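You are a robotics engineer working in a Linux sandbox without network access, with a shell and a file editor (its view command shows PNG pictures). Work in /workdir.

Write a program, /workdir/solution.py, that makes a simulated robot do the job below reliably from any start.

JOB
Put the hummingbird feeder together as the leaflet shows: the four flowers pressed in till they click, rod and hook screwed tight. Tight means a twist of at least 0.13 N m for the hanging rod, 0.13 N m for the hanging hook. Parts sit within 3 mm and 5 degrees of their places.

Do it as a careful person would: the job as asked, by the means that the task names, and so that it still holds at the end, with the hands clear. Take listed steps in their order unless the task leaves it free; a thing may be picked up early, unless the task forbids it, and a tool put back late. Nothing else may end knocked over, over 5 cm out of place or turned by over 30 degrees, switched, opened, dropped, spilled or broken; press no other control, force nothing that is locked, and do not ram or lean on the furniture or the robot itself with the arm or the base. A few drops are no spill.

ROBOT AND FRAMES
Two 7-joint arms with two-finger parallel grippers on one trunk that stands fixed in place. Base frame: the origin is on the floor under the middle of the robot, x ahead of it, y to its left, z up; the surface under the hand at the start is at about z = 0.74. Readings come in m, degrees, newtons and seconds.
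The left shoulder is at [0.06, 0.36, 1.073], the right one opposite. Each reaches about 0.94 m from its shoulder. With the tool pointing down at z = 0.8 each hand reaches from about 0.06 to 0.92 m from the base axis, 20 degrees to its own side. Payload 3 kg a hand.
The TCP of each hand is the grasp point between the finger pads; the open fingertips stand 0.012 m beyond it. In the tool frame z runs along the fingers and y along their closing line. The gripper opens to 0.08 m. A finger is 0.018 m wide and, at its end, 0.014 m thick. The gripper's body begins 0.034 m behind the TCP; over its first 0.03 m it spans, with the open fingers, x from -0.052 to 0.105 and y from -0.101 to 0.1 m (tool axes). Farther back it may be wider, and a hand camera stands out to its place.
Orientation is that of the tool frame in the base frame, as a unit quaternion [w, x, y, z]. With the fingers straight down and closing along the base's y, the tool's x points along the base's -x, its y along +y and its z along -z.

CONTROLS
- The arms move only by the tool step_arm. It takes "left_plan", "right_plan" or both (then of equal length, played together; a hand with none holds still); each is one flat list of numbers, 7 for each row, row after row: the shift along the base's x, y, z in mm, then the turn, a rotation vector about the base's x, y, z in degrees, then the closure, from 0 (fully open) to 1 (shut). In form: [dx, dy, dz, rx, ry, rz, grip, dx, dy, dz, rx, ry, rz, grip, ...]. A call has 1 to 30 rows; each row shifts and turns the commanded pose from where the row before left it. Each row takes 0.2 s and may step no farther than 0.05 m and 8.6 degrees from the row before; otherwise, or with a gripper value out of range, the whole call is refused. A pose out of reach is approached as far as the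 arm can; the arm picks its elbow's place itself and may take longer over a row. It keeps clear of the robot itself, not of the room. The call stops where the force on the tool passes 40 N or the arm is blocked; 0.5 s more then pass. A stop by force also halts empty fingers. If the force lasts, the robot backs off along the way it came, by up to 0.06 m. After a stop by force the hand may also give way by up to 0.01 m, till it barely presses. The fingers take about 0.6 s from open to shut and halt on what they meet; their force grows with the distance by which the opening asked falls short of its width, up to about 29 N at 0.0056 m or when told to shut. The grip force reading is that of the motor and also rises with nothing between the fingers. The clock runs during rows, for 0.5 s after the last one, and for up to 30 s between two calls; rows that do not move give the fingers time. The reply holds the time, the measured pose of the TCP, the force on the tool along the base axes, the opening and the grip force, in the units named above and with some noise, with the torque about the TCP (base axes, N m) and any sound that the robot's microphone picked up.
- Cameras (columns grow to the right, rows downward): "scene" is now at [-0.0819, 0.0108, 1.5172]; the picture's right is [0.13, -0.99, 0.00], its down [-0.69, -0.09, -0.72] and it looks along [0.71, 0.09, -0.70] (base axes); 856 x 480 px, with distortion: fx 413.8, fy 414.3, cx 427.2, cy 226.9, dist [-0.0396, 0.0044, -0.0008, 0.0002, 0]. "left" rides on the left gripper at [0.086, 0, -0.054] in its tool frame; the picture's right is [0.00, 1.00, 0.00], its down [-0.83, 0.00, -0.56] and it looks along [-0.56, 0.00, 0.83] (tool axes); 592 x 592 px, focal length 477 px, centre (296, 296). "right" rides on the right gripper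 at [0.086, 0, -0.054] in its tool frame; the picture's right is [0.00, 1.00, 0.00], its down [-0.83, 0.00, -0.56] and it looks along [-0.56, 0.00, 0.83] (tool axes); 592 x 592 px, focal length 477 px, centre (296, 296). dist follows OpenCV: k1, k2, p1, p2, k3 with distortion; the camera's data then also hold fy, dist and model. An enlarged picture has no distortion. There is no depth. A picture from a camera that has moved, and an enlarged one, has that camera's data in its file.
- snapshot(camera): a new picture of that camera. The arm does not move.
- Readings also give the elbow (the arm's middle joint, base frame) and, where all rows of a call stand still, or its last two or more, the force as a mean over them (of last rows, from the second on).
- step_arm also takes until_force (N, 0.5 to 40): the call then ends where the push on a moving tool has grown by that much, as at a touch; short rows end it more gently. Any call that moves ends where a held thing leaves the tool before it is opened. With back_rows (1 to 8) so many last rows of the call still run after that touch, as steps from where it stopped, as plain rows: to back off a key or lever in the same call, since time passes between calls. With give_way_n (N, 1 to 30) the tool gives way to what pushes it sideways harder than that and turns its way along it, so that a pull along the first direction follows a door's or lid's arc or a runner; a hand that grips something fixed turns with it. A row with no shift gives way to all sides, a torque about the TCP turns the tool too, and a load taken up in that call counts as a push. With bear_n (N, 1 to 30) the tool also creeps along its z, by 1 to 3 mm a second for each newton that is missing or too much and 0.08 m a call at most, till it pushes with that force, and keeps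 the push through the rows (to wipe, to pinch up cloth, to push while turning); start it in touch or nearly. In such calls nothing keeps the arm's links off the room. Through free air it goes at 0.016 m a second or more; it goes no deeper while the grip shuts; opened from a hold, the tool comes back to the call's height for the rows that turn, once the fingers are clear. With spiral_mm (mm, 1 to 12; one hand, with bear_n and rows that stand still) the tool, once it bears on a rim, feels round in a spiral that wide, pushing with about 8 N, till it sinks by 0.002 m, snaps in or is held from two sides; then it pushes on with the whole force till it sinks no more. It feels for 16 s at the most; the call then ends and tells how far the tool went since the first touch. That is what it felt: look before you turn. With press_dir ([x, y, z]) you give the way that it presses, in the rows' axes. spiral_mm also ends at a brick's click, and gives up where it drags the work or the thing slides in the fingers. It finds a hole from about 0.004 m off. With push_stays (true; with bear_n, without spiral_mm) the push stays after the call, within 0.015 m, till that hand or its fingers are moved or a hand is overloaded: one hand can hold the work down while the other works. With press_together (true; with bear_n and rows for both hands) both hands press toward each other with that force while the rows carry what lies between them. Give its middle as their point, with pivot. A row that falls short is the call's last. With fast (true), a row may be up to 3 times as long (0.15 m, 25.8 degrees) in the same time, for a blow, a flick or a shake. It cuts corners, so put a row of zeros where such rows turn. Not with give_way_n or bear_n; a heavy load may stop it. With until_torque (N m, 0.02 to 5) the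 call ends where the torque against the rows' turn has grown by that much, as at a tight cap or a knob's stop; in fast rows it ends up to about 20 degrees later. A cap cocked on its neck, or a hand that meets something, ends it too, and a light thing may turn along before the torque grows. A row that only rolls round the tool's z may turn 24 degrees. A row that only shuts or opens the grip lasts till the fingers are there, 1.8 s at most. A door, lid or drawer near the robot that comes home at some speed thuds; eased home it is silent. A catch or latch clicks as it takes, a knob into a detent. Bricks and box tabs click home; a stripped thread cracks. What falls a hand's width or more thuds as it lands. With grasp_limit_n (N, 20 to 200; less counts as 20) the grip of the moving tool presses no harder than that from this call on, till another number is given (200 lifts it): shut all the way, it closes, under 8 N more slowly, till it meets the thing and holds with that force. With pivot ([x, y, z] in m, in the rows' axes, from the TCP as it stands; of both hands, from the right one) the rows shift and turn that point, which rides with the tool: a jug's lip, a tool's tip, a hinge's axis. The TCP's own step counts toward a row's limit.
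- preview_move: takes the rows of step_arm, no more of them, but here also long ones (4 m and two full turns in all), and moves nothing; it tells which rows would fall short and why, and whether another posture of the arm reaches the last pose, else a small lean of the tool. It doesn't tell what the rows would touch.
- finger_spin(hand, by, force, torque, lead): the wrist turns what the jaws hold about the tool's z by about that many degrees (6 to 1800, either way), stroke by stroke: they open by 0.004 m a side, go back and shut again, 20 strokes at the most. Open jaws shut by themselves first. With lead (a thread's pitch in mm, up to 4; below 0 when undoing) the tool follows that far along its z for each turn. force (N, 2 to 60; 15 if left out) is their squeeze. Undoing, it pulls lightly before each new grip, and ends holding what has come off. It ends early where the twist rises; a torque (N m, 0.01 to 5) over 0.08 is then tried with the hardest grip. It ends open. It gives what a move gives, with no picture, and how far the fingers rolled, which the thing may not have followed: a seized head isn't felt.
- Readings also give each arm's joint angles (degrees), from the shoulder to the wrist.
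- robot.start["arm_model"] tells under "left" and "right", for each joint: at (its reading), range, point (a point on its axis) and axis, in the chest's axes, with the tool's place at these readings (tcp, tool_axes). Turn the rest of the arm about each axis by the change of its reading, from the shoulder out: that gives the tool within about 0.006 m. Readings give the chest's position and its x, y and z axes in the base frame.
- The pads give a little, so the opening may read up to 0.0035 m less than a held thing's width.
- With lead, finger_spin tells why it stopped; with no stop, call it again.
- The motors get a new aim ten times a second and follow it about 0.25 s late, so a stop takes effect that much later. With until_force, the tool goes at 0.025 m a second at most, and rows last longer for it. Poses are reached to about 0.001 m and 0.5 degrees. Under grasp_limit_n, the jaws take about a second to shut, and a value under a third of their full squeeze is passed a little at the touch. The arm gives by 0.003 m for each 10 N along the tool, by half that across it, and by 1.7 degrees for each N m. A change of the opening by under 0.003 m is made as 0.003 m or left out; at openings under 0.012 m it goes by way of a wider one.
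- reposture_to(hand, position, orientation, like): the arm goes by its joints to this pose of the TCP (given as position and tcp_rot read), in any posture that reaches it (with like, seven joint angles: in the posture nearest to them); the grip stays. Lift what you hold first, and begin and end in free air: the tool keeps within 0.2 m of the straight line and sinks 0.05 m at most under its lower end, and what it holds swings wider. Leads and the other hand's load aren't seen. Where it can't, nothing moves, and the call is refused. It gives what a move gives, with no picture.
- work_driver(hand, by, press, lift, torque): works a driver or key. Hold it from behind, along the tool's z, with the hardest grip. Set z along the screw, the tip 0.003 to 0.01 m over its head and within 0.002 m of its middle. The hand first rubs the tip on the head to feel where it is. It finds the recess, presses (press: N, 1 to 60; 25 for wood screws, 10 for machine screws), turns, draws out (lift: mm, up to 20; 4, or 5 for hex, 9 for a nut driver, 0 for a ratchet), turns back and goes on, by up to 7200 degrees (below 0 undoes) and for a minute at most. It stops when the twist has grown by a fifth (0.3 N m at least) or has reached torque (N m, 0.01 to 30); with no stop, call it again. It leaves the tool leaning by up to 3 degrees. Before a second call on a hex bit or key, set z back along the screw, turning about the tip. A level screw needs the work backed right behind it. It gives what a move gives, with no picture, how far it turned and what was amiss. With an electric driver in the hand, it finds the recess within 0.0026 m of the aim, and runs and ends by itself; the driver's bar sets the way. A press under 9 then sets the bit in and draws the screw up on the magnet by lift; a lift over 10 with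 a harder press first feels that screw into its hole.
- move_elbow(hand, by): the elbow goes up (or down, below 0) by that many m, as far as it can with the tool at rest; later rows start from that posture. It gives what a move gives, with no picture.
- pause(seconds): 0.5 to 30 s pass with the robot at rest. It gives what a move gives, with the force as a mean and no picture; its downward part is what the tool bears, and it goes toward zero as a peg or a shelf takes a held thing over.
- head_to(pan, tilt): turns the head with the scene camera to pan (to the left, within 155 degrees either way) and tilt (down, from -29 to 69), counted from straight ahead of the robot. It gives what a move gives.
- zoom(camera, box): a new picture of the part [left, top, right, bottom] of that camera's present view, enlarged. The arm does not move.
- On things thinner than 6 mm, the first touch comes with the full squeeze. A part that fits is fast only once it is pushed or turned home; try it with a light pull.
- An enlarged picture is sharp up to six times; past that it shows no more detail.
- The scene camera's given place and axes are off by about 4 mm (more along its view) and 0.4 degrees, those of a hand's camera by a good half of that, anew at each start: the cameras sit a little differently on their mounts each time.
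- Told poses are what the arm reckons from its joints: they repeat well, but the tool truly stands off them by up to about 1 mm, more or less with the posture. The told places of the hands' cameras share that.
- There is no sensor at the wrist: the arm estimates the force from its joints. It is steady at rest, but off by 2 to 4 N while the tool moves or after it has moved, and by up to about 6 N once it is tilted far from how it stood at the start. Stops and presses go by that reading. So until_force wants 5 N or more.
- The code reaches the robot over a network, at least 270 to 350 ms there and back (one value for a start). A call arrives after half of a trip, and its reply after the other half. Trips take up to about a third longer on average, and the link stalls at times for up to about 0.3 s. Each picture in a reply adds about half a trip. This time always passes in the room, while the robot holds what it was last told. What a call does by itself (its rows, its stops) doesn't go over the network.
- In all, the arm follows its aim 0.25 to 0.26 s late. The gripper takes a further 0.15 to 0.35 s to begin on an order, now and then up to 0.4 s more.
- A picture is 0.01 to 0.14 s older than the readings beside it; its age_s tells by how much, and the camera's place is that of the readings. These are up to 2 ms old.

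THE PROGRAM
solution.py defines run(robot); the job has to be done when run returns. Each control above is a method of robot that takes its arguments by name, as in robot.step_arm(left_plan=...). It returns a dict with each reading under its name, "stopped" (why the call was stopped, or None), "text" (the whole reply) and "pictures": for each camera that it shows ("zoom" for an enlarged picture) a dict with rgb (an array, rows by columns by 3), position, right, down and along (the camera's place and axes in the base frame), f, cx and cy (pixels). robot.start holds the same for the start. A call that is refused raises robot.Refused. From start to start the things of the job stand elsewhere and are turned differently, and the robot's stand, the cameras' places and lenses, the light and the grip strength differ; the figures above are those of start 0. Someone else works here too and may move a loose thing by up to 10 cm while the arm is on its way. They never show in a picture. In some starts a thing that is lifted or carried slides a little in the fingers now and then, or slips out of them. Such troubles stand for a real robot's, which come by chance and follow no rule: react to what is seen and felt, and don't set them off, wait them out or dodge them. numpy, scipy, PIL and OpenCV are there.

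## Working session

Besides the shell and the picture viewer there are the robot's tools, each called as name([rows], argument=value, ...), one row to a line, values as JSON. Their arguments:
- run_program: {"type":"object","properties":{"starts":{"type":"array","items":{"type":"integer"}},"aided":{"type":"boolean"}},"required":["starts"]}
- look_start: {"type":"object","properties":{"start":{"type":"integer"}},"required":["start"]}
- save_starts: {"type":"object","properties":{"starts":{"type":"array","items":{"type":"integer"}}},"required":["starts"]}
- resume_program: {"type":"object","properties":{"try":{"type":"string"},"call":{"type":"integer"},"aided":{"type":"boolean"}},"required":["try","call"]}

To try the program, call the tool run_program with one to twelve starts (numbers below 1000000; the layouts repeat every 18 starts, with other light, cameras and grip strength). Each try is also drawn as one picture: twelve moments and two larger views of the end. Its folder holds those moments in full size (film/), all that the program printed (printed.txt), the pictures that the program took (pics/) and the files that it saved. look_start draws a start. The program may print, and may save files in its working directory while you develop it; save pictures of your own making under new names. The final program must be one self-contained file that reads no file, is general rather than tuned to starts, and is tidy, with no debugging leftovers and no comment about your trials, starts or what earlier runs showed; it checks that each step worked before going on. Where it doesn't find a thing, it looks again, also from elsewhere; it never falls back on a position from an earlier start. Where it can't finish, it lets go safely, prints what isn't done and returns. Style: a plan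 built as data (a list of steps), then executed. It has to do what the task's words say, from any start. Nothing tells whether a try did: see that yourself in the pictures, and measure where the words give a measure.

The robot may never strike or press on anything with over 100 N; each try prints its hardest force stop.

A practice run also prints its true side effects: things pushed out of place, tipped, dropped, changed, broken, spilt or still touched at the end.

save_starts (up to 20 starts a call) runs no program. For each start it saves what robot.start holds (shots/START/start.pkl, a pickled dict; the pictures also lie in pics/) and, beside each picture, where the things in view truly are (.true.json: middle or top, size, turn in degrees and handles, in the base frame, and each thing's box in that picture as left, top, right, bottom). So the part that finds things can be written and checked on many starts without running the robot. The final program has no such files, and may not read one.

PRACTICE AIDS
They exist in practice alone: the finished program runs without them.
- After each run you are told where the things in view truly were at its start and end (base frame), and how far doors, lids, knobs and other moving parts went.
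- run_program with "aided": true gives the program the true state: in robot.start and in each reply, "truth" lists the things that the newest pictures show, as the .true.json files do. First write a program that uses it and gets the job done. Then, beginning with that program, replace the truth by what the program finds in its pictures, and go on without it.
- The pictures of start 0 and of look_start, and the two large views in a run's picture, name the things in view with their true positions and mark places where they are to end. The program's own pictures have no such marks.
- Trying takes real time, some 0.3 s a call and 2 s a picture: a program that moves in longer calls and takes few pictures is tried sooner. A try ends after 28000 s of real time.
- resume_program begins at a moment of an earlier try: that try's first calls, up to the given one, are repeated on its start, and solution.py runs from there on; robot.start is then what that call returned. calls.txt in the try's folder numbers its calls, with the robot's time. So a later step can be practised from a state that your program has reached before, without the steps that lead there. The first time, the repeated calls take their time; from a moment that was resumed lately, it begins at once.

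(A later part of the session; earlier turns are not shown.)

```bash
cd /workdir; cat dev/p1*.py dev/p2*.py
```

```text
"""Assembles the hummingbird feeder: dish, cover, four flowers, rod, ant moat, hook."""
import copy
from collections import Counter, namedtuple
from functools import cached_property
from itertools import product

import cv2
import numpy as np
from scipy import ndimage
from scipy.spatial import ConvexHull
from scipy.spatial.distance import cdist
from scipy.spatial.transform import Rotation as Rot

MM = 0.001
TABLE = 0.74
HANDS = ("left", "right")
X, Y, UP = np.eye(3)
DOWN = np.diag([-1., 1., -1.])


class Trouble(Exception):
    """A step did not work out."""


class Refusal(Trouble):
    """The robot did not accept a call."""


# ---------------------------------------------------------------- poses

def unit(v):
    return v / (np.linalg.norm(v, axis=-1, keepdims=True) + 1e-12)


def norm(v):
    return np.linalg.norm(v, axis=-1)


def turn(axis, degrees):
    return Rot.from_rotvec(np.multiply.outer(np.radians(degrees), axis)).as_matrix()


def angle(a, b):
    return np.degrees(np.arccos(np.clip(np.sum(unit(a) * unit(b), -1), -1, 1)))


def heading(v):
    return np.degrees(np.arctan2(v[..., 1], v[..., 0]))


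def wrapped(degrees, period=360):
    return (degrees + period / 2) % period - period / 2


def swing(a, b):
    """The shortest turn that brings direction a onto b."""
    axis = np.cross(a, b)
    return turn(unit(axis if norm(axis) > 1e-9 else np.cross(a, [.6, .8, .01])), angle(a, b))


def pose(p=(0, 0, 0), R=np.eye(3)):
    p, R = np.asarray(p, float), np.asarray(R, float)
    T = np.zeros(np.broadcast_shapes(p.shape[:-1], R.shape[:-2]) + (4, 4))
    T[..., :3, :3], T[..., :3, 3], T[..., 3, 3] = R, p, 1
    return T


def place(T):
    return T[..., :3, 3]


def axes(T):
    return T[..., :3, :3]


def axis(T):
    return T[..., :3, 2]


def inverse(T):
    return np.linalg.inv(T)


def carry(T, points):
    """Points given in the frame T, in the frame that T is given in."""
    points = np.asarray(points, float)
    if points.ndim == 1:
        return axes(T) @ points + place(T)
    return points @ np.swapaxes(axes(T), -1, -2) + place(T)[..., None, :]


def shifted(T, by):
    return pose(place(T) + by, axes(T))


def turned(T, R, about):
    return pose(about + (R @ (place(T) - about)[..., None])[..., 0], R @ axes(T))


def upright(T):
    return pose(place(T), swing(axis(T), UP) @ axes(T))


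def difference(a, b):
    """The shift (m) and the turn (rotation vector, degrees) from pose a to pose b."""
    return place(b) - place(a), Rot.from_matrix(axes(b) @ np.swapaxes(axes(a), -1, -2)).as_rotvec(degrees=True)


def skew(v):
    v = np.asarray(v, float)
    k = np.zeros(v.shape[:-1] + (3, 3))
    k[..., 0, 1], k[..., 0, 2], k[..., 1, 2] = -v[..., 2], v[..., 1], -v[..., 0]
    return k - np.swapaxes(k, -1, -2)


# ---------------------------------------------------------------- the parts, in mm, each standing on its own z axis

def circle(radius, z, centre=(0, 0), n=32):
    a = np.linspace(0, 2 * np.pi, n, endpoint=False)
    return np.c_[centre[0] + radius * np.cos(a), centre[1] + radius * np.sin(a), np.full(n, float(z))]


def lathe(*profile, centre=(0, 0), n=32):
    """A convex body of revolution from (radius, height) pairs."""
    return np.vstack([circle(r, z, centre, n) for r, z in profile])


def block(x, y, z):
    return np.array([(a, b, c) for a in x for b in y for c in z], float)


def wire(path, radius):
    """Convex pieces of a round wire along a path."""
    path = np.asarray(path, float)
    along = unit(np.gradient(path, axis=0))
    rings = [p + circle(radius, 0, n=10) @ swing(UP, t).T for p, t in zip(path, along)]
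    return [np.vstack(pair) for pair in zip(rings, rings[1:])]


def around(points, count):
    return [np.asarray(points, float) @ turn(UP, a).T for a in np.arange(count) * 360 / count]


def hole(radius, z, centre=(0, 0), feature="dark"):
    """The rim of a hole as a mark: points, outward directions, the way they face, feature."""
    return circle(radius, z, centre, 40), circle(1, 0, n=40), UP, feature


def line(start, end, outward, feature):
    return np.linspace(start, end, 24), np.tile(outward, (24, 1)), None, feature


def skin(piece, density):
    """Points strewn over the surface of a convex piece, `density` to the square metre."""
    faces = piece[ConvexHull(piece).simplices]
    areas = norm(np.cross(faces[:, 1] - faces[:, 0], faces[:, 2] - faces[:, 0])) / 2
    chance = np.random.default_rng(0)
    picked = chance.choice(len(faces), int(areas.sum() * density) + 1, p=areas / areas.sum())
    return np.einsum("nk,nkj->nj", chance.dirichlet((1, 1, 1), len(picked)), faces[picked])


def thinned(points, spacing):
    return points[np.unique(np.round(points / spacing), axis=0, return_index=True)[1]]


class Shape:
    """Convex pieces that make up the outline, plus marks: further edges at which a feature drops.

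    `repeat` is the turn about its axis after which it looks the same (0: any); `outline` is the feature
    that drops at its outline, if that is not its colour.
    """

    def __init__(self, name, colour, repeat, pieces, marks=(), outline=None):
        self.name, self.colour, self.repeat, self.outline = name, colour, repeat, outline or colour
        self.pieces = [np.asarray(p, float) * MM for p in pieces]
        self.marks = [(points * MM, *rest) for points, *rest in marks]
        self.corners = np.vstack(self.pieces or [mark[0] for mark in self.marks])
        self.height = self.corners[:, 2].max()
        self.middle = UP * self.height / 2
        self.radius = norm(self.corners - self.middle).max()

    @cached_property
    def cloud(self):
        return thinned(np.vstack([self.corners, *(skin(piece, 1e6) for piece in self.pieces)]), 2 * MM)

    @cached_property
    def sparse(self):
        return thinned(self.cloud, 8 * MM)


def flower_shape():
    petal = np.vstack([circle(7.9, 12.8, (8.7, 0), 20), circle(2, 11, (6, 0), 8)])
    return Shape("flower", "yellow", 60, [lathe((8, 8.7), (8, 21.7), (6.7, 23)),
                                          lathe((3.55, 0), (4.4, 1.5), (4.4, 8.7)), *around(petal, 6)], [hole(3, 23)])


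def rod_shape():
    return Shape("rod", "yellow", 0, [lathe((10.85, 0), (10.85, 2.7), (6.4, 5.6)), lathe((6.4, 5.6), (6.4, 14.5), (2.7, 19)),
                                      lathe((2.7, 19), (2.7, 127.8), (2, 129)),
                                      lathe((9.3, 75.9), (10.3, 76.9), (10.3, 93.1), (9.3, 94.1))], outline="brass")


def hook_shape():
    a = np.radians(np.linspace(-49, 172, 11))
    loop = np.c_[15 * np.cos(a), 0 * a, 43 + 15 * np.sin(a)]
    path = [(0, 0, 18), (0, 0, 24), *loop, (loop[-1, 0], 0, 40.4)]
    nut = lathe((9.9, 0), (10.9, 1), (10.9, 13), (9.9, 14), (2.5, 18))
    return Shape("hook", "yellow", 360, [nut, *wire(path, 2)], outline="brass")


def moat_shape():
    return Shape("moat", "red", 0, [lathe((21.2, 0), (23.65, 2.15), (25.15, 21), n=48), lathe((6.5, 0), (6.5, 24))],
                 [hole(3.5, 24), hole(22.85, 21)])


def cover_shape():
    perch = circle(93, 17, n=48)
    spokes = around(wire([(74, 0, 7.1), (93, 0, 17)], 1.8)[0] @ turn(UP, 45).T, 4)
    return Shape("cover", "red", 90, [lathe((78, 0), (78, 7.5), (14.5, 14), n=64), lathe((14.5, 12), (14.5, 23), (13.5, 24)),
                                      *wire(np.vstack([perch, perch[:1]]), 2.45), *spokes],
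                 [hole(4.55, 10.1, port, "dull") for port in PORTS])


def dish_shape():
    return Shape("dish", "pale", 0, [lathe((57.5, 0), (66.2, 5.1), (73.1, 19.5), (74.1, 34), n=64),
                                     lathe((6.75, 0), (6.75, 52), (4.75, 54)),
                                     lathe((2.9, 54), (2.9, 64))])


def board_shape():
    rims = [*around(block((-110, 110), (75, 80), (0, 14)), 2), *around(block((105, 110), (-80, 80), (0, 14)), 2)]
    pins = [lathe((2.3, 8), (2.3, top), centre=(x, 32), n=8) for x, top in ((-62, 26), (0, 20), (68, 20))]
    return Shape("board", "wood", 360, [block((-110, 110), (-80, 80), (0, 8)), *rims, block((-100, 100), (-50, -26), (8, 21)), *pins],
                 [hole(4.8, 21, (x, -38)) for x in (-75, -25, 25, 75)])


def pads_shape(opening):
    marks = []
    for side in (-1, 1):
        def at(x, y, z):
            return x, side * (opening / MM / 2 + y), z
        marks += [line(at(7.5, 2, 10.5), at(7.5, 8, 10.5), UP, "pad"), line(at(-9, 2, -5.1), at(-9, 6, -5.1), -X, "pad"),
                  line(at(8.6, 9.3, -4), at(8.6, 9.3, 8), side * Y, "dark"),
                  line(at(7, 8.25, -5.1), at(-7, 8.25, -5.1), side * Y, "dark")]
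    return Shape("pads", None, 360, [], marks)


PORTS = around((52, 0, 1.9), 4)
FLOWER, ROD, HOOK, MOAT = flower_shape(), rod_shape(), hook_shape(), moat_shape()
COVER, DISH, BOARD = cover_shape(), dish_shape(), board_shape()
```

```bash
cd /workdir; cat dev/p3*.py
```

```text
# ---------------------------------------------------------------- pictures and model fitting

TABLE_HUE = np.array([1.37, 1, 0.75])


class View:
    """A picture, the pose of its camera (right, down, along) and what screens things from it."""

    def __init__(self, picture, camera, screens=(), balance=1.):
        self.camera, self.screens = camera, list(screens)
        self.rgb, self.f = picture["rgb"] * np.float32(balance), picture["f"]
        self.centre = np.array([picture["cx"], picture["cy"]]) - 0.5
        self.size = np.array(self.rgb.shape[1::-1])
        self.features, self.nearest, self.cell = {}, None, 1

    @property
    def eye(self):
        return place(self.camera)

    def moved(self, shift):
        view = copy.copy(self)
        view.camera = shifted(self.camera, shift)
        return view

    def depth(self, points):
        return (points - self.eye) @ axis(self.camera)

    def project(self, points):
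        local = (points - self.eye) @ axes(self.camera)
        return self.centre + self.f * local[..., :2] / np.maximum(local[..., 2:], 0.01)

    def inside(self, uv, margin=2):
        return np.all((uv >= margin) & (uv <= self.size - 1 - margin), -1)

    def among(self, things, colour, point):
        """This view with other things in it: they screen what lies behind them, and blur outlines of their own colour."""
        view = copy.copy(self)
        view.cell = max(2., 2.5 * MM * self.f / max(self.depth(point), 0.03))
        view.nearest = np.full((2, *np.int32(self.size // view.cell + 1)), 9., np.float32)
        for thing in things:
            points = thing.cloud
            uv = self.project(points)
            keep = self.inside(uv, 0)
            cells, depth = tuple(np.int32(uv[keep] // view.cell).T), self.depth(points[keep])
            np.minimum.at(view.nearest[0], cells, depth)
            np.minimum.at(view.nearest[1], cells, depth * (thing.shape.colour != colour))
        return view

    def hidden(self, points, outline=True, behind=9 * MM):
        """Which points lie outside the picture, behind another thing, or behind a box of a gripper."""
        uv = self.project(points)
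        hidden = ~self.inside(uv, 3)
        if self.nearest is not None:
            cells = np.int32(np.clip(uv, 0, self.size - 1) // self.cell)
            hidden |= self.nearest[int(outline), cells[:, 0], cells[:, 1]] < self.depth(points) - behind
        for frame, half in self.screens:
            hidden |= blocked(self.eye, points, frame, half)
        return hidden

    def feature(self, name):
        """A picture in which the named colour is high; about 1 on a part and 0 on the table."""
        if name not in self.features:
            r, g, b = cv2.split(cv2.GaussianBlur(self.rgb, (0, 0), 1.5 if name == "wood" else 0.8))
            if name == "yellow":
                value = (np.minimum(r, g) - b) / np.sqrt(g + b + 30) / 2.5 - 0.8
            elif name == "brass":
                value = np.maximum(self.feature("yellow"), np.log((g + 4) / (b + 4)) / 0.6 - 0.75)
            elif name == "red":
                value = (r - 2 * g + b) / np.sqrt(r + g + 30) / 5 - 0.25
            elif name == "wood":
                value = np.minimum(np.log((g + 6) ** 2 / (r + 6) / (b + 6)) / 0.15 + 0.3, 1.3)
            elif name == "pale":
                value = np.log((b + 10) / (r + 10)) / 0.4 + np.log(b + 10) / 1.5 - 1.6
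            elif name == "pad":
                value = np.log(b + 10) - 1.7 * np.log(r + 10)
            elif name == "dull":
                value = -np.log(np.maximum(r - g, 0) + 15)
            else:
                value = -np.log(r + g + b + 15)
            self.features[name] = value
        return self.features[name]

    def sample(self, picture, uv):
        uv = uv.astype(np.float32)
        return cv2.remap(picture, uv[..., 0], uv[..., 1], cv2.INTER_LINEAR, borderMode=cv2.BORDER_REPLICATE)

    def shows(self, colour, spots):
        """How much of a colour shows at rows of points in space; not a number where they are hidden."""
        values = np.clip(self.sample(self.feature(colour), self.project(spots)), 0, 0.6)
        return np.where(self.hidden(spots.reshape(-1, 3)).reshape(values.shape), np.nan, values)

    def mask(self, colour, grown):
        """Where the picture has that colour, grown by so many pixels."""
        return cv2.dilate(np.uint8(self.feature(colour) > 0.33), disc(grown))


def disc(radius):
    return cv2.getStructuringElement(cv2.MORPH_ELLIPSE, (2 * int(round(radius)) + 1,) * 2)


def blocked(eye, points, frame, half):
    """Which lines of sight pass through a box."""
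    start, way = carry(inverse(frame), eye), (points - eye) @ axes(frame)
    way[np.abs(way) < 1e-9] = 1e-9
    a, b = (-half - start) / way, (half - start) / way
    enter, leave = np.minimum(a, b).max(1), np.maximum(a, b).min(1)
    return (enter < leave) & (enter > 0) & (enter < 1)


def silhouette(shape, T, view):
    """The mask that a shape covers, and the hull of each piece (corners in space, corners in the picture)."""
    mask, hulls = np.zeros(view.size[::-1], np.uint8), []
    for piece in shape.pieces:
        points = carry(T, piece)
        uv = np.clip(view.project(points), -9000, 9000)
        order = cv2.convexHull(uv.astype(np.float32), returnPoints=False)[:, 0]
        cv2.fillConvexPoly(mask, np.round(uv[order] * 16).astype(np.int32), 1, cv2.LINE_8, 4)
        hulls.append((points[order], uv[order]))
    return mask, hulls


def along_loop(points, uv, spacing):
    """Evenly spaced points of a closed convex line, with their outward normals in the picture."""
    steps = np.roll(uv, -1, 0) - uv
    lengths = norm(steps) + 1e-9
    ends = np.cumsum(lengths)
    at = np.arange(spacing / 2, ends[-1], max(spacing, ends[-1] / 600))
    i = np.searchsorted(ends, at)
    share = ((at - ends[i]) / lengths[i] + 1)[:, None]
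    normals = unit(steps[i][:, ::-1] * [1, -1])
    normals *= np.sign(np.sum(normals * (uv[i] - uv.mean(0))))
    return points[i] + share * (np.roll(points, -1, 0) - points)[i], normals


def edges(shape, T, view):
    """The visible edges of a shape as (points, normals, feature)."""
    groups = []
    if shape.pieces:
        mask, hulls = silhouette(shape, T, view)
        spacing = np.clip(np.sqrt(mask.sum()) / 40, 2, 7)
        points, normals = map(np.vstack, zip(*(along_loop(*hull, spacing) for hull in hulls)))
        beyond = np.clip(np.round(view.project(points) + 2 * normals).astype(int), 0, view.size - 1)
        free = mask[beyond[:, 1], beyond[:, 0]] == 0
        groups.append((points[free], normals[free], shape.outline))
    for points, outward, facing, feature in shape.marks:
        points = carry(T, points)
        if facing is None or unit(view.eye - points[0]) @ axes(T) @ facing > 0.3:
            uv = view.project(points)
            normals = unit(np.gradient(uv, axis=0)[:, ::-1] * [1, -1])
            out = view.project(points + outward @ axes(T).T * MM) - uv
            groups.append((points, normals * np.sign(np.sum(normals * out, 1, keepdims=True)), feature))
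    for points, normals, feature in groups:
        keep = ~view.hidden(points, feature == shape.outline)
        if keep.any():
            yield points[keep], normals[keep], feature


def find_edges(view, feature, uv, normals, reach):
    """How far along each normal the feature drops (pixels), and how clearly."""
    step = max(0.7, reach / 10)
    at = np.arange(-14, 15) * step
    values = view.sample(view.feature(feature), uv[:, None] + at[:, None] * normals[:, None])
    if feature in ("yellow", "brass", "red"):
        values = np.tanh(1.5 * (values - 0.4)) / 1.5
    kernel = np.array([.25, .4, .35, 0, -.35, -.4, -.25])
    drop = np.lib.stride_tricks.sliding_window_view(values, 7, axis=1) @ kernel
    at = at[3:-3]
    best = np.argmax((drop * np.exp(-0.5 * (at / (9 * step)) ** 2))[:, 1:-1], 1) + 1
    rows = np.arange(len(uv))
    a, b, c = drop[rows, best - 1], drop[rows, best], drop[rows, best + 1]
    fraction = np.clip((a - c) / (2 * np.minimum(a - 2 * b + c, -1e-6)), -1, 1)
    return at[best] + fraction * step, np.clip((b - 0.06) / 0.2, 0, 1)


def match(shape, T, view, reach):
    """Edge points of the shape, the direction in space that each one measures, its miss (m), its clearness."""
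    found = []
    for points, normals, feature in edges(shape, T, view):
        uv, scale = view.project(points), view.depth(points) / view.f
        offset, clear = find_edges(view, feature, uv, normals, reach / scale.mean())
        slope = np.sum(normals * (uv - view.centre), 1) / view.f
        found.append((points, np.c_[normals, -slope] @ axes(view.camera).T, offset * scale, clear))
    return [np.concatenate(column) for column in zip(*found)]


Fit = namedtuple("Fit", "pose score support views")
FREE = (10, 10, 10, 30, 30, 30)
STANDING = (10, 10, 0.1, 0.1, 0.1, 30)
FINE = (4, 3, 2, 1.5, 1, 0.7, 0.7)
COARSE = (10, 7, 5, 3, 2, 1.5, 1.5)


def fit_together(shapes, starts, view_sets, doubts, reaches=FINE, slack=1.):
    """Refines the poses of shapes on their edges in the same views. A doubt (mm, degrees) ties each to its start.

    Each camera may be off by `slack` (mm); the views come back with that taken out.
    The score is the share of the visible outline that lies on a clear edge; the support is hits less misses.
    """
    poses, own = list(starts), 6 * len(shapes)
    offsets = np.zeros((len(view_sets[0]), 3))
    spread = np.r_[np.ravel(np.multiply(doubts, [MM] * 3 + [np.radians(1)] * 3)),
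                   np.repeat(np.broadcast_to(slack, len(offsets)), 3) * MM]
    for reach in np.array(reaches) * MM:
        middles = [carry(T, shape.middle) for shape, T in zip(shapes, poses)]
        back = [np.r_[carry(start, shape.middle) - middle, np.radians(difference(T, start)[1])]
                for shape, start, T, middle in zip(shapes, starts, poses, middles)]
        H, g, hits = np.diag(spread ** -2), np.r_[np.ravel(back), -offsets.ravel()] / spread ** 2, [[] for _ in shapes]
        for k, i in np.ndindex(len(shapes), len(offsets)):
            view = view_sets[k][i].moved(offsets[i])
            found = match(shapes[k], poses[k], view, reach)
            if not found or len(found[0]) < 20:
                continue
            points, way, miss, clear = found
            pixel = view.depth(middles[k]) / view.f
            weight = clear / (1 + (miss / max(0.35 * reach, pixel)) ** 2) ** 2
            weight *= 40 / max(len(miss), 80) / max(0.15 * MM, 0.15 * reach, pixel) ** 2
            J = np.zeros((len(way), len(g)))
            J[:, 6 * k:6 * k + 6] = np.c_[way, np.cross(points - middles[k], way)]
            J[:, own + 3 * i:own + 3 * i + 3] = -way
            H += J.T @ (J * weight[:, None])
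            g += J.T @ (miss * weight)
            hits[k].extend(clear * (np.abs(miss) < max(0.5 * MM, 1.3 * pixel)))
        step = np.linalg.solve(H, g)
        poses = [shifted(turned(T, Rot.from_rotvec(by[3:]).as_matrix(), middle), by[:3])
                 for T, middle, by in zip(poses, middles, step[:own].reshape(-1, 6))]
        offsets = offsets + step[own:].reshape(-1, 3)
    return [Fit(T, sum(hit) / max(len(hit), 1), 2 * sum(hit) - len(hit) if hit else -np.inf,
                [view.moved(by) for view, by in zip(views, offsets)]) for T, hit, views in zip(poses, hits, view_sets)]


def fit(shape, start, views, doubt=FREE, **options):
    return fit_together([shape], [start], [views], [doubt], **options)[0]


def best_fit(shape, starts, views, *how, **options):
    return max((fit(shape, start, views, *how, **options) for start in starts), key=lambda found: found.support)


# ---------------------------------------------------------------- finding parts whose place is not known

def grid(*spans):
    return np.stack(np.meshgrid(*spans, indexing="ij"), -1)


def flat_guesses(shape, views, centre, floor):
    """Poses of a big part that stands at a known height, from where its outline parts its colour from the rest."""
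    step, plate = 3 * MM, shape.pieces[0]
    level = floor + plate[np.argmax(norm(plate[:, :2]) + 0.01 * plate[:, 2]), 2]
    spots = grid(np.arange(0.38, 1.05, step), centre[1] + np.arange(-0.42, 0.42, step), [level])[:, :, 0]
    picture = np.zeros(spots.shape[:2], np.float32)
    for view in views:
        values = view.sample(view.feature(shape.colour), view.project(spots))
        seen = ~view.hidden(spots.reshape(-1, 3)).reshape(values.shape)
        picture += seen * np.clip(values - np.median(values[seen]), 0, 1)
    best = (-np.inf, None, None)
    for yaw in np.arange(0, 180 if shape is BOARD else 1, 3):
        outline = cv2.convexHull(np.int32(np.round((plate @ turn(UP, yaw).T)[:, 1::-1] / step) + 55))
        mask = cv2.fillConvexPoly(np.zeros((111, 111), np.float32), outline, 1)
        inner, outer = mask - cv2.erode(mask, disc(6)), cv2.dilate(mask, disc(4)) - mask
        response = cv2.filter2D(picture, -1, inner / inner.sum() - outer / outer.sum(), borderType=cv2.BORDER_CONSTANT)
        if response.max() > best[0]:
            best = response.max(), spots.reshape(-1, 3)[np.argmax(response)], yaw
    spins = {BOARD: (0, 180), COVER: range(0, 90, 10)}.get(shape, (0,))
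    return [pose([*best[1][:2], floor], turn(UP, best[2] + spin)) for spin in spins]


def lumps(colour, views, centre, known):
    """Point sets in space that have the colour in all views and belong to no known thing; tall or big ones first."""
    spots = grid(np.arange(0.44, 0.97, 4 * MM), centre[1] + np.arange(-0.36, 0.36, 4 * MM), np.arange(TABLE + 2 * MM, 0.89, 4 * MM))
    full = np.ones(spots.shape[:3], bool)
    for view in views:
        mask = view.mask(colour, 2)
        for thing in known:
            if thing.shape.colour == colour:
                mask &= 1 - cv2.dilate(silhouette(thing.shape, thing.pose, view)[0], disc(5))
        uv = np.int32(np.clip(view.project(spots[full]) + 0.5, 0, view.size - 1))
        full[full] = (mask[uv[:, 1], uv[:, 0]] > 0) & view.inside(uv)
    labels = ndimage.label(full, np.ones((3, 3, 3)))[0]
    found = [spots[box][labels[box] == i + 1] for i, box in enumerate(ndimage.find_objects(labels))]
    found = [p for p in found if len(p) > 40 and p[:, 2].min() < TABLE + 0.07 and np.ptp(p, axis=0).max() < 0.19]
    return sorted(found, key=lambda p: (np.ptp(p[:, 2]) < 0.1, p[:, 2].min() > TABLE + 0.02, -len(p)))


def orientations(shape):
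    """Orientations that cover all the ways in which a shape may lie."""
    count = 1200 if shape is ROD else 400
    z = np.linspace(1, -1, count)
    ways = turn(UP, np.arange(count) * 137.508) @ turn(Y, np.degrees(np.arccos(z)))
    return (ways[:, None] @ turn(UP, np.arange(0, max(shape.repeat, 1), 30))).reshape(-1, 3, 3)


def loose_guesses(shape, views, point, play=0.0225, count=8):
    """The poses near a point in which the shape covers most of its colour and least else, and by how much."""
    cell, turns = 2.5 * MM, orientations(shape)
    half, slide = int(shape.radius / cell) + 1, int(play / cell)
    side, span = 2 * half + 1, np.arange(-half - slide, half + slide + 1) * cell
    points = thinned(shape.cloud - shape.middle, 2.2 * MM).astype(np.float32) / cell
    merit, frames, shifts = np.zeros(len(turns)), [], []
    for view in views:
        frame = (swing(axis(view.camera), point - view.eye) @ axes(view.camera))[:, :2]
        spots = point + grid(span, span) @ frame.T
        scale = view.f / view.depth(point)
        mask = cv2.blur(np.float32(view.mask(shape.colour, 1.1 * MM * scale)), (max(1, int(cell * scale)),) * 2)
        evidence = 1.7 * view.sample(mask, view.project(spots)) - 0.7
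        evidence[view.hidden(spots.reshape(-1, 3), behind=0.03).reshape(evidence.shape)] = 0
        windows = np.lib.stride_tricks.sliding_window_view(evidence, (side, side)).reshape(-1, side * side)
        cells = np.int32(points @ np.float32(np.swapaxes(turns, 1, 2) @ frame) + half + 0.5)
        covered = np.zeros((len(turns), side * side), np.float32)
        np.put_along_axis(covered, cells[..., 0] * side + cells[..., 1], 1, 1)
        merits = covered @ windows.T
        merit += merits.max(1)
        frames.append(frame.T)
        shifts.append((np.c_[np.divmod(merits.argmax(1), 2 * slide + 1)] - slide) * cell)
    frames, shifts = np.vstack(frames), np.hstack(shifts)
    offsets = shifts @ np.linalg.pinv(frames).T
    merit *= np.exp(-(norm(offsets @ frames.T - shifts) / (15 * MM)) ** 2)
    picked = []
    for i in np.argsort(-merit)[:300]:
        if len(picked) < count and all(angle(turns[i][:, 2], turns[j][:, 2]) > 15 or shape.repeat
                                       and angle(turns[i][:, 0], turns[j][:, 0]) > 20 for j in picked):
            picked.append(i)
    return merit.max(), [pose(point + offsets[i] - turns[i] @ shape.middle, turns[i]) for i in picked]


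def recognise(shapes, views, point):
    """The thing of one of these shapes that lies near the point, or None."""
    guesses = {shape: loose_guesses(shape, views, point) for shape in shapes}
    for shape in sorted(guesses, key=lambda s: -guesses[s][0]):
        rough = [fit(shape, T, views, reaches=(5, 4, 3, 2, 1.5, 1)) for T in guesses[shape][1]]
        starts = [found.pose for found in sorted(rough, key=lambda found: -found.support)[:2]]
        if shape is FLOWER:
            starts += [starts[0] @ pose(R=turn(UP, 30)), starts[0] @ pose(UP * 25.6 * MM, turn(X, 180))]
        if shape is MOAT:
            starts += [starts[0] @ pose(UP * 22 * MM, turn(X, 180))]
        found = best_fit(shape, starts, views)
        if found.score > 0.55 and in_view(shape, found):
            return Thing(shape, crossing(found, views))


def in_view(shape, found):
    """Whether most of a fitted shape lies within each of the pictures, and not behind the fingers."""
    points = carry(found.pose, shape.sparse)
    return all(view.hidden(points, behind=1).mean() < 0.3 for view in found.views)


def crossing(found, views):
    """A fitted pose, moved to where the lines of sight from the unmoved cameras cross."""
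    sideways = [-np.linalg.matrix_power(skew(unit(place(found.pose) - view.eye)), 2) for view in views]
    misses = [part @ (view.eye - moved.eye) for part, view, moved in zip(sideways, views, found.views)]
    return shifted(found.pose, np.linalg.solve(sum(sideways), sum(misses)))


def near_edge(picture):
    """The x of the table's near edge: where its lit top begins in the scene camera's picture."""
    xs = np.arange(0.36, 0.6, 2 * MM)
    spots = grid(xs, np.linspace(-0.15, 0.35, 60), [TABLE])[:, :, 0]
    local = (spots - picture["position"]) @ np.transpose([picture[way] for way in ("right", "down", "along")])
    uv = np.float32(picture["f"] * local[..., :2] / local[..., 2:] + [picture["cx"], picture["cy"]])
    red = np.log(cv2.remap(np.float32(picture["rgb"][..., 0]), uv[..., 0], uv[..., 1], cv2.INTER_LINEAR) + 10)
    return xs[np.argmax(np.median(red[3:] - red[:-3], 1)) + 2]


class Thing:
    def __init__(self, shape, T):
        self.shape, self.pose = shape, T

    @property
    def cloud(self):
        return carry(self.pose, self.shape.cloud)

    @property
    def middle(self):
        return carry(self.pose, self.shape.middle)
```

```bash
cd /workdir; cat dev/p4*.py dev/p5*.py dev/p6*.py
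```

```text
# ---------------------------------------------------------------- arms

ELBOW_UP = np.array([0., 15., 0., 110., 0., 65., -45.])


class Arm:
    """Kinematics of one arm, for whole batches of postures (degrees)."""

    def __init__(self, model, chest):
        self.at = np.array(model["at"], float)
        self.low, self.high = np.array(model["range"], float).T
        self.points = np.array(model["point"], float) + chest
        self.ways = unit(np.array(model["axis"], float))
        self.tool = pose(model["tcp"] + chest, Rot.from_matrix(np.transpose(model["tool_axes"])).as_matrix())

    def forward(self, q):
        """The tool's poses, and a point and the axis of every joint."""
        angles = np.radians(np.atleast_2d(q) - self.at)
        n = len(angles)
        R, t = np.tile(np.eye(3), (n, 1, 1)), np.zeros((n, 3))
        points, ways = np.zeros((n, 7, 3)), np.zeros((n, 7, 3))
        for j in range(7):
            points[:, j], ways[:, j] = R @ self.points[j] + t, R @ self.ways[j]
            k, a = skew(self.ways[j]), angles[:, j, None, None]
            R = R @ (np.eye(3) + np.sin(a) * k + (1 - np.cos(a)) * (k @ k))
            t = points[:, j] - R @ self.points[j]
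        return pose(t, R) @ self.tool, points, ways

    def solve(self, goals, seed, style=None):
        """Postures near the seeds or the style that reach the goals, and their room to the joint limits (below 0: none)."""
        goals = np.reshape(goals, (-1, 4, 4))
        q = np.array(np.broadcast_to(seed, (len(goals), 7)), float)
        weight = np.array([1, 1, 1, .3, .3, .3])
        for rest in range(8 if style is None else 45, -1, -1):
            tool, points, ways = self.forward(q)
            shift, spin = difference(tool, goals)
            error = np.hstack([shift, np.radians(spin)]) * weight
            J = np.swapaxes(np.concatenate([np.cross(ways, place(tool)[:, None] - points), ways], 2) * weight, 1, 2)
            Jt = np.swapaxes(J, 1, 2)
            back = Jt @ np.linalg.inv(J @ Jt + 2e-4 * np.eye(6))
            step = np.degrees(back @ error[..., None])[..., 0]
            if rest > 8:
                wish = (style - q) * [.02, 0, .08, 0, .05, 0, 0] + 0.5 * (np.clip(q, self.low + 25, self.high - 25) - q)
                step += wish - (back @ (J @ wish[..., None]))[..., 0]
            step *= np.minimum(1, 15 / (np.abs(step).max(1, keepdims=True) + 1e-9))
            q = np.clip(q + step, self.low + 1, self.high - 1)
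        room = np.minimum(np.minimum(q - self.low, self.high - q).min(1), np.minimum(q[:, 3] - 25, q[:, 5] - 8))
        return q, np.where(norm(error) < 1.5 * MM, room, -1.)

    def postures(self, goals):
        """A posture with the elbow up for every goal, and its room."""
        goals = np.reshape(goals, (-1, 4, 4))
        best, room = np.tile(ELBOW_UP, (len(goals), 1)), np.full(len(goals), -1.)
        for roll in (-45., -150., 60.):
            todo = np.flatnonzero(room < 20)
            if len(todo):
                q, new = self.solve(goals[todo], np.r_[ELBOW_UP[:6], roll], ELBOW_UP)
                better = new > room[todo]
                best[todo[better]], room[todo[better]] = q[better], new[better]
        return best, room

    def spare(self, q):
        """How far the wrist can still turn the tool clockwise."""
        return self.high[6] - q[6] if self.ways[6] @ axis(self.tool) > 0 else q[6] - self.low[6]

    def balls(self, q):
        """For every posture, balls (centre, radius) that cover upper arm, elbow, forearm and wrist."""
        _, p, way = self.forward(q)
        forearm = way[:, 4] * np.sign(np.sum(way[:, 4] * (p[:, 3] - p[:, 5]), 1, keepdims=True))
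        parts = [*((p[:, 0] + share * (p[:, 2] - p[:, 0]), .07) for share in (.4, .7, 1)),
                 *((p[:, 5] + forearm * length, .075) for length in (.08, .15, .22, .29, .36)),
                 *((p[:, 3] + way[:, 3] * side, .065) for side in (-.06, .06)),
                 *((p[:, 5] + way[:, 5] * side, .058) for side in (-.07, 0, .07))]
        return np.stack([balls(centres, radius) for centres, radius in parts], 1)


def balls(centres, radius):
    return np.c_[centres, np.full(len(centres), radius)]


def box(x, y, z):
    """Centre and half size of a box given by its spans in mm."""
    spans = np.array([x, y, z], float) * MM
    return spans.mean(1), np.abs(spans[:, 1] - spans[:, 0]) / 2


def box_around(points):
    return box(*np.c_[points.min(0), points.max(0)] / MM)


def gripper_boxes(opening, shut=None):
    """The gripper in its tool frame: pads, shanks, body, camera, wrist; with `shut`, all that it sweeps in closing so far."""
    inner, outer = np.array([opening if shut is None else shut, opening]) / MM / 2
    return [*(box((-9, 9), (s * inner, s * (outer + 14)), (-6, 12)) for s in (-1, 1)),
            *(box((-11, 11), (s * (inner + 7), s * (outer + 26)), (-34, -6)) for s in (-1, 1)),
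            box((-23, 23), (-103, 103), (-60, -34)), box((-33, 33), (-105, 105), (-110, -55)),
            box((-53, -25), (-19, 19), (-86, -45)), box((70, 110), (-17, 17), (-84, -44)),
            box((25, 80), (-8, 8), (-105, -68)), box((-48, 48), (-48, 48), (-250, -100)),
            box((-48, 48), (-95, 95), (-160, -105))]


def box_points(boxes, spacing=1.):
    """Points on the faces of boxes; at the widest spacing, their corners."""
    found = []
    for centre, half in boxes:
        shares = grid(*(np.linspace(-1, 1, int(2 * h / spacing) + 2) for h in half)).reshape(-1, 3)
        found.append(centre + half * shares[np.abs(shares).max(1) == 1])
    return np.vstack(found)


def box_gaps(poses, boxes, obstacles):
    """For every pose of a tool, the least distance from its boxes to any of the balls."""
    gaps = np.ones(len(poses))
    radii = np.float32(obstacles[:, 3])
    for first in range(0, len(poses) if len(obstacles) else 0, 40):
        batch = slice(first, first + 40)
        local = np.ascontiguousarray(np.moveaxis(carry(inverse(poses[batch]), obstacles[:, :3]), -1, 0), np.float32)
        nearest = np.inf
        for centre, half in boxes:
            squares = sum(np.maximum(np.abs(along - float(c)) - float(h), 0) ** 2 for along, c, h in zip(local, centre, half))
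            nearest = np.minimum(nearest, squares)
        gaps[batch] = (np.sqrt(nearest) - radii).min(1)
    return gaps


def ball_gaps(sets, obstacles):
    """For every set of balls, its least distance to the obstacles."""
    return np.array([(cdist(own[:, :3], obstacles[:, :3]) - own[:, 3:] - obstacles[:, 3]).min() for own in sets])


# ---------------------------------------------------------------- hands

CAMERA = pose([0.086, 0, -0.054], turn(Y, -34.15) @ turn(UP, 90))
FOCAL, PIXELS = 476.7, 592
WIDE = 0.08
STILL = (np.zeros(3), np.zeros(3))


def tool(azimuth, tilt=0.):
    """The tool pointing down with its camera toward an azimuth, then tilted so that the camera rises."""
    return turn(UP, np.add(azimuth, 180)) @ turn(Y, tilt) @ DOWN


def backed(T, by):
    return shifted(T, -axis(T) * by)


class Link:
    """The robot, its latest readings and what it has heard."""

    def __init__(self, robot):
        self.robot, self.state, self.heard = robot, dict(robot.start), ""

    def call(self, control, **arguments):
        try:
            reply = getattr(self.robot, control)(**arguments)
        except self.robot.Refused as refusal:
            raise Refusal(f"{control} was refused: {refusal}") from refusal
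        self.state.update(reply)
        self.heard += "".join(line for line in reply["text"].splitlines() if "heard" in line)
        return reply


class Hand:
    """One arm with its gripper, its camera and the thing that it holds."""

    def __init__(self, link, name):
        self.link, self.name, self.side = link, name, 1 if name == "left" else -1
        self.arm = Arm(link.state["arm_model"][name], np.array(link.state["chest position"]))
        self.mount, self.calibrated, self.balance = CAMERA, False, None
        self.closure = 1 - min(self.opening, WIDE) / WIDE
        self.load = self.hold = self.seat = self.taken = None

    def read(self, what):
        return np.array(self.link.state[f"{self.name}_{what}"], float)

    @property
    def pose(self):
        w, *xyz = self.read("tcp_rot")
        return pose(self.read("position"), Rot.from_quat([*xyz, w]).as_matrix())

    @property
    def joints(self):
        return self.read("joint angles")

    @property
    def opening(self):
        return float(self.read("opening"))

    @property
    def spare(self):
        return self.arm.spare(self.joints)

    @property
    def azimuth(self):
        return heading(axes(self.pose) @ X)

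    def boxes(self):
        """The gripper and its load, in the tool frame."""
        load = [box_around(carry(self.seat, self.load.shape.corners))] if self.load else []
        return gripper_boxes(self.opening) + load

    def shell(self):
        """The gripper and its load as an obstacle."""
        return balls(carry(self.pose, box_points(self.boxes(), 0.014)), 2 * MM)

    def links(self):
        return self.arm.balls(self.joints)[0]

    def screens(self):
        return [(self.pose @ pose(centre), half + 0.5 * MM) for centre, half in gripper_boxes(self.opening)]

    def follow(self, reply):
        """Keeps the load's pose up to date, and notices its loss."""
        if self.load:
            if self.opening < self.hold.least or "left the tool" in str(reply["stopped"]):
                lost, self.load = self.load, None
                raise Trouble(f"the {lost.shape.name} slipped out of the {self.name} hand")
            self.load.pose = self.pose @ self.seat
        return reply

    def rows(self, rows, **options):
        """Plays rows of (shift in m, turn in degrees) with the grip as it is."""
        for first in range(0, len(rows), 30):
            plan = [float(v) for shift, spin in rows[first:first + 30] for v in (*(shift / MM), *spin, self.closure)]
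            reply = self.follow(self.link.call("step_arm", **{f"{self.name}_plan": plan}, **options))
            if reply["stopped"]:
                break
        return reply

    def step(self, shift, spin=(0, 0, 0), pace=0.025, **options):
        """A straight move; `pace` is the longest row."""
        count = int(max(1, np.ceil(norm(shift) / pace), np.ceil(norm(spin) / 7)))
        return self.rows([(np.divide(shift, count), np.divide(spin, count))] * count + [STILL] * 2, **options)

    def move(self, T, **options):
        return self.step(*difference(self.pose, T), **options)

    def settle(self, T):
        """Moves to a pose in free air and trims what is left."""
        for _ in range(2):
            shift, spin = difference(self.pose, T)
            if (norm(shift) > 0.3 * MM or norm(spin) > 0.5) and self.step(shift, spin)["stopped"]:
                raise Trouble(f"the {self.name} hand met something on its way")

    def roll(self, degrees, about=None, first=None, **options):
        """Turns about the tool's axis or the vertical through a point (below 0: clockwise from above), after a first shift."""
        count = int(np.ceil(abs(degrees) / (23 if about is None else 8))) or 1
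        arm = 0 * X if about is None else place(self.pose) - about
        shifts = np.diff(turn(UP, np.linspace(0, degrees, count + 1)) @ arm, axis=0)
        way = UP if about is not None else -axis(self.pose)
        lead = [] if first is None else [(first, 0 * X), STILL]
        return self.rows(lead + [(shift, way * degrees / count) for shift in shifts] + [STILL], **options)

    def repose(self, T, q):
        x, y, z, w = Rot.from_matrix(axes(T)).as_quat()
        reply = self.follow(self.link.call("reposture_to", hand=self.name, position=place(T).tolist(),
                                           orientation=[float(v) for v in (w, x, y, z)], like=[float(v) for v in q]))
        if reply["stopped"]:
            raise Trouble(f"the {self.name} arm was stopped: {reply['stopped']}")

    def jaws(self, opening):
        self.load = None
        closure = float(np.clip(1 - opening / WIDE, 0, 1))
        if closure != self.closure:
            self.closure = closure
            self.rows([STILL])

    def take(self, thing, hold, grip):
        """Shuts the jaws on a thing, which they bring to their middle."""
        self.jaws(0)
        if self.link.state["stopped"]:
            raise Trouble(f"the {self.name} hand was stopped as it shut on the {thing.shape.name}")
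        if not hold.least < self.opening < hold.width + 3 * MM:
            raise Trouble(f"the {self.name} hand shut to {self.opening / MM:.1f} mm on the {thing.shape.name}")
        seat = inverse(self.pose) @ thing.pose
        self.load, self.hold, self.taken = thing, hold, axes(thing.pose)
        self.seat = shifted(seat, -Y * carry(seat, place(grip))[1])

    def look(self, centre=None, radius=None):
        """A picture; with a centre, enlarged to show that much around it."""
        camera = self.pose @ self.mount
        if centre is None:
            picture = self.link.call("snapshot", camera=self.name)["pictures"][self.name]
        else:
            local = carry(inverse(camera), centre)
            half = np.clip(FOCAL * radius * norm(local) / local[2] ** 2, 50, PIXELS / 2)
            middle = np.clip(PIXELS / 2 + FOCAL * local[:2] / local[2], half, PIXELS - half)
            corners = [int(round(v)) for v in (*(middle - half), *(middle + half))]
            picture = self.link.call("zoom", camera=self.name, box=corners)["pictures"]["zoom"]
        return View(picture, camera, self.screens()[:4], 1 if self.balance is None else self.balance)

    def nudged(self, T):
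        """A pose, and that pose shifted a little to each side of the camera's view."""
        return [shifted(T, axes(self.pose @ self.mount) @ way * 4 * MM) for way in (0 * X, X, -X, Y, -Y)]

    def slips(self):
        """The load's pose, and poses to which it may have slid or swung in the fingers."""
        return [self.pose @ pose(np.array([x, 0, z]) * MM, turn(Y, spin)) @ self.seat for x, z, spin in
                ((0, 0, 0), (0, 0, 15), (0, 0, -15), (0, 5, 0), (4, 0, 0), (-4, 0, 0), (0, 3, 35), (0, 3, -35))]

    def calibrate(self):
        """Finds how the camera sits on the gripper from the edges of the finger pads."""
        view, pads = self.look(), pads_shape(self.opening)
        view.screens = []
        best = max((fit(pads, T, [view], (5, 5, 5, .15, .15, .2)) for T in self.nudged(self.pose)), key=lambda found: found.score)
        if best.score > 0.6:
            self.mount, self.calibrated = inverse(best.pose) @ view.camera, True

    def balance_colours(self):
        """Takes the camera's colour cast from a picture that the table fills."""
        picture = cv2.blur(self.look().rgb[:400], (5, 5)) + 1
        self.balance = TABLE_HUE / np.median((picture / picture[..., 1:2]).reshape(-1, 3), 0)


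# ---------------------------------------------------------------- the table and what is on it

PARTS = (DISH, COVER, FLOWER, FLOWER, FLOWER, FLOWER, ROD, MOAT, HOOK)
SURE = 0.45
BACK = grid(np.arange(0.89, 1.06, 0.005), np.arange(-0.5, 0.7, 0.005), [TABLE])[:, :, 0]


class Scene:
    """The board, the loose parts, and the parts that have become the feeder."""

    def __init__(self, edge):
        self.board, self.loose, self.feeder, self.unseen = None, [], [], []
        self.near, self.bare = edge, np.zeros(BACK.shape[:2], bool)

    @property
    def things(self):
        return [thing for thing in (self.board, *self.loose, *self.feeder) if thing]

    def besides(self, *things):
        return [thing for thing in self.things if thing not in things]

    def mounted(self, shape):
        return [thing for thing in self.feeder if thing.shape is shape]

    def missing(self, held=()):
        shapes = [BOARD, *PARTS]
        for thing in (*self.things, *held):
            shapes.remove(thing.shape)
        return shapes

    def add(self, thing):
        """Notes a thing; one seen at about the height of the table or of the board's floor rests right on it."""
        cloud, floor = thing.cloud, TABLE
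        if self.board:
            floor += 8 * MM * np.all(np.abs(carry(inverse(self.board.pose), cloud)[:, :2]) < (0.105, 0.075), 1)
        gap = np.min(cloud[:, 2] - floor)
        thing.pose = shifted(thing.pose, -UP * gap * (gap < 3.3 * MM))
        if thing.shape is BOARD:
            self.board = thing
        else:
            self.loose.append(thing)

    def credible(self, thing):
        """Whether a thing is none of the known ones and rests on something, as the leaflet's drawings do not."""
        if any(norm(thing.middle - known.middle) < 0.01 for known in self.things if known.shape is thing.shape):
            return False
        points = carry(thing.pose, thing.shape.sparse)
        return points[:, 2].min() < TABLE + 0.025 or cdist(points, self.obstacles()[:, :3]).min() < 0.012

    def note_bare(self, views):
        """Notes where the table behind the parts shows bare; elsewhere something may stand on it."""
        for view in views:
            colour = view.sample(cv2.blur(view.rgb, (5, 5)), view.project(BACK)) + 4
            table = norm(np.log(colour / colour[..., 1:2] / TABLE_HUE)) < 0.24
            spots = BACK.reshape(-1, 3)
            seen = ~view.hidden(spots)
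            parts = view.among(self.things, None, BACK.mean((0, 1))).hidden(spots, behind=0) & seen
            self.bare |= ndimage.median_filter((seen & table.ravel() | parts).reshape(table.shape), 5)

    def shift_feeder(self, part, T):
        """Slides and turns the whole feeder on the table so that one of its parts gets to a pose."""
        change = upright(pose([*place(T)[:2], place(part.pose)[2]], axes(T))) @ inverse(part.pose)
        for thing in self.feeder:
            thing.pose = change @ thing.pose

    def obstacles(self, focus=None, but=None):
        """The things as balls: coarse ones, and fine ones round a point."""
        found = [balls(np.array([[0, 0, -9.]]), 0)]
        for thing in self.besides(but) + self.unseen:
            coarse = carry(thing.pose, thing.shape.sparse)
            if focus is not None:
                fine = thing.cloud
                found.append(balls(fine[norm(fine - focus) < 0.06], 0))
                coarse = coarse[np.abs(norm(coarse - focus) - 0.18) < 0.125]
            found.append(balls(coarse, 2 * MM))
        found = np.vstack(found)
        return found[np.abs(found[:, 2] - TABLE) > 2 * MM]

    def room(self, poses, boxes):
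        """How far a tool stays above the table, and short of whatever stands behind the parts."""
        x, y, z = np.moveaxis(carry(poses, box_points(boxes, 0.08)), -1, 0)
        free = ndimage.minimum_filter(np.cumprod(self.bare, 0).sum(0), 9)
        far = np.interp(y, BACK[0, :, 1], BACK[0, 0, 0] + 0.005 * free)
        return np.minimum(z - TABLE, far + 0.3 * (z - TABLE) - x).min(-1)

    def free_spots(self, radius, ys, but=None):
        """Spots on the near part of the table, and how far a round thing would stand from all others there."""
        spots = grid(np.arange(self.near + 0.1, 0.7, 0.01), ys, [TABLE]).reshape(-1, 3)
        gaps = [cdist(spots[:, :2], carry(thing.pose, thing.shape.sparse)[:, :2]).min(1) + 0.035 * (thing.shape is COVER)
                for thing in self.besides(but)]
        return spots, np.min(gaps, 0) - radius

    def find_big(self, shape, views, centre, floor=TABLE, doubt=STANDING):
        found = best_fit(shape, flat_guesses(shape, views, centre, floor), views, doubt, reaches=COARSE, slack=1.5)
        return found.pose if found.score > (0.38 if shape is BOARD else 0.55) else None

    def find_cover(self, views, centre):
        """The cover's pose, on the table or else on top of something."""
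        found = self.find_big(COVER, views, centre)
        for height in (0.028, 0.012, 0.044):
            if found is None:
                found = self.find_big(COVER, views, centre, TABLE + height, FREE)
        return found

    def feeder_spin(self, views, most, load=None):
        """By how much the cover has turned, at the most by so many degrees, from where its spokes and flowers show."""
        cover, flowers = self.mounted(COVER)[0], self.mounted(FLOWER)
        spins = np.arange(-most, most, 0.5)
        frames, merit = cover.pose @ pose(R=turn(UP, spins)), -np.abs(spins) / 1000
        spokes = [np.vstack(around(np.linspace((81, y, 10.7), (89, y, 14.9), 5) @ turn(UP, 45).T, 4)) for y in (0, -4.5, 4.5)]
        petals, beyond = (np.vstack([circle(radius, 13.5, n=18) for radius in radii]) for radii in ((4, 10, 13), (19, 21)))
        for view in views:
            view = view.among({*self.besides(cover, *flowers, *self.mounted(DISH)), load} - {None}, None, cover.middle)
            middle, *sides = (view.shows("red", carry(frames, points * MM)) for points in spokes)
            merit += np.nansum(middle - np.maximum(*sides), 1) / 10
            for port in PORTS:
                inner, outer = (np.nansum(view.shows("yellow", carry(frames, (port + points) * MM)), 1) / len(points)
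                                for points in (petals, beyond))
                filled = any(norm(place(flower.pose) - carry(cover.pose, port * MM)) < 0.01 for flower in flowers)
                merit += inner - outer if filled else -inner
        return spins[np.argmax(merit)]

    def turn_feeder(self, views, most, load=None):
        """Takes up the turn that the feeder shows, and returns it."""
        cover, spin = self.mounted(COVER)[0], self.feeder_spin(views, most, load)
        self.shift_feeder(cover, cover.pose @ pose(R=turn(UP, spin)))
        return spin
```

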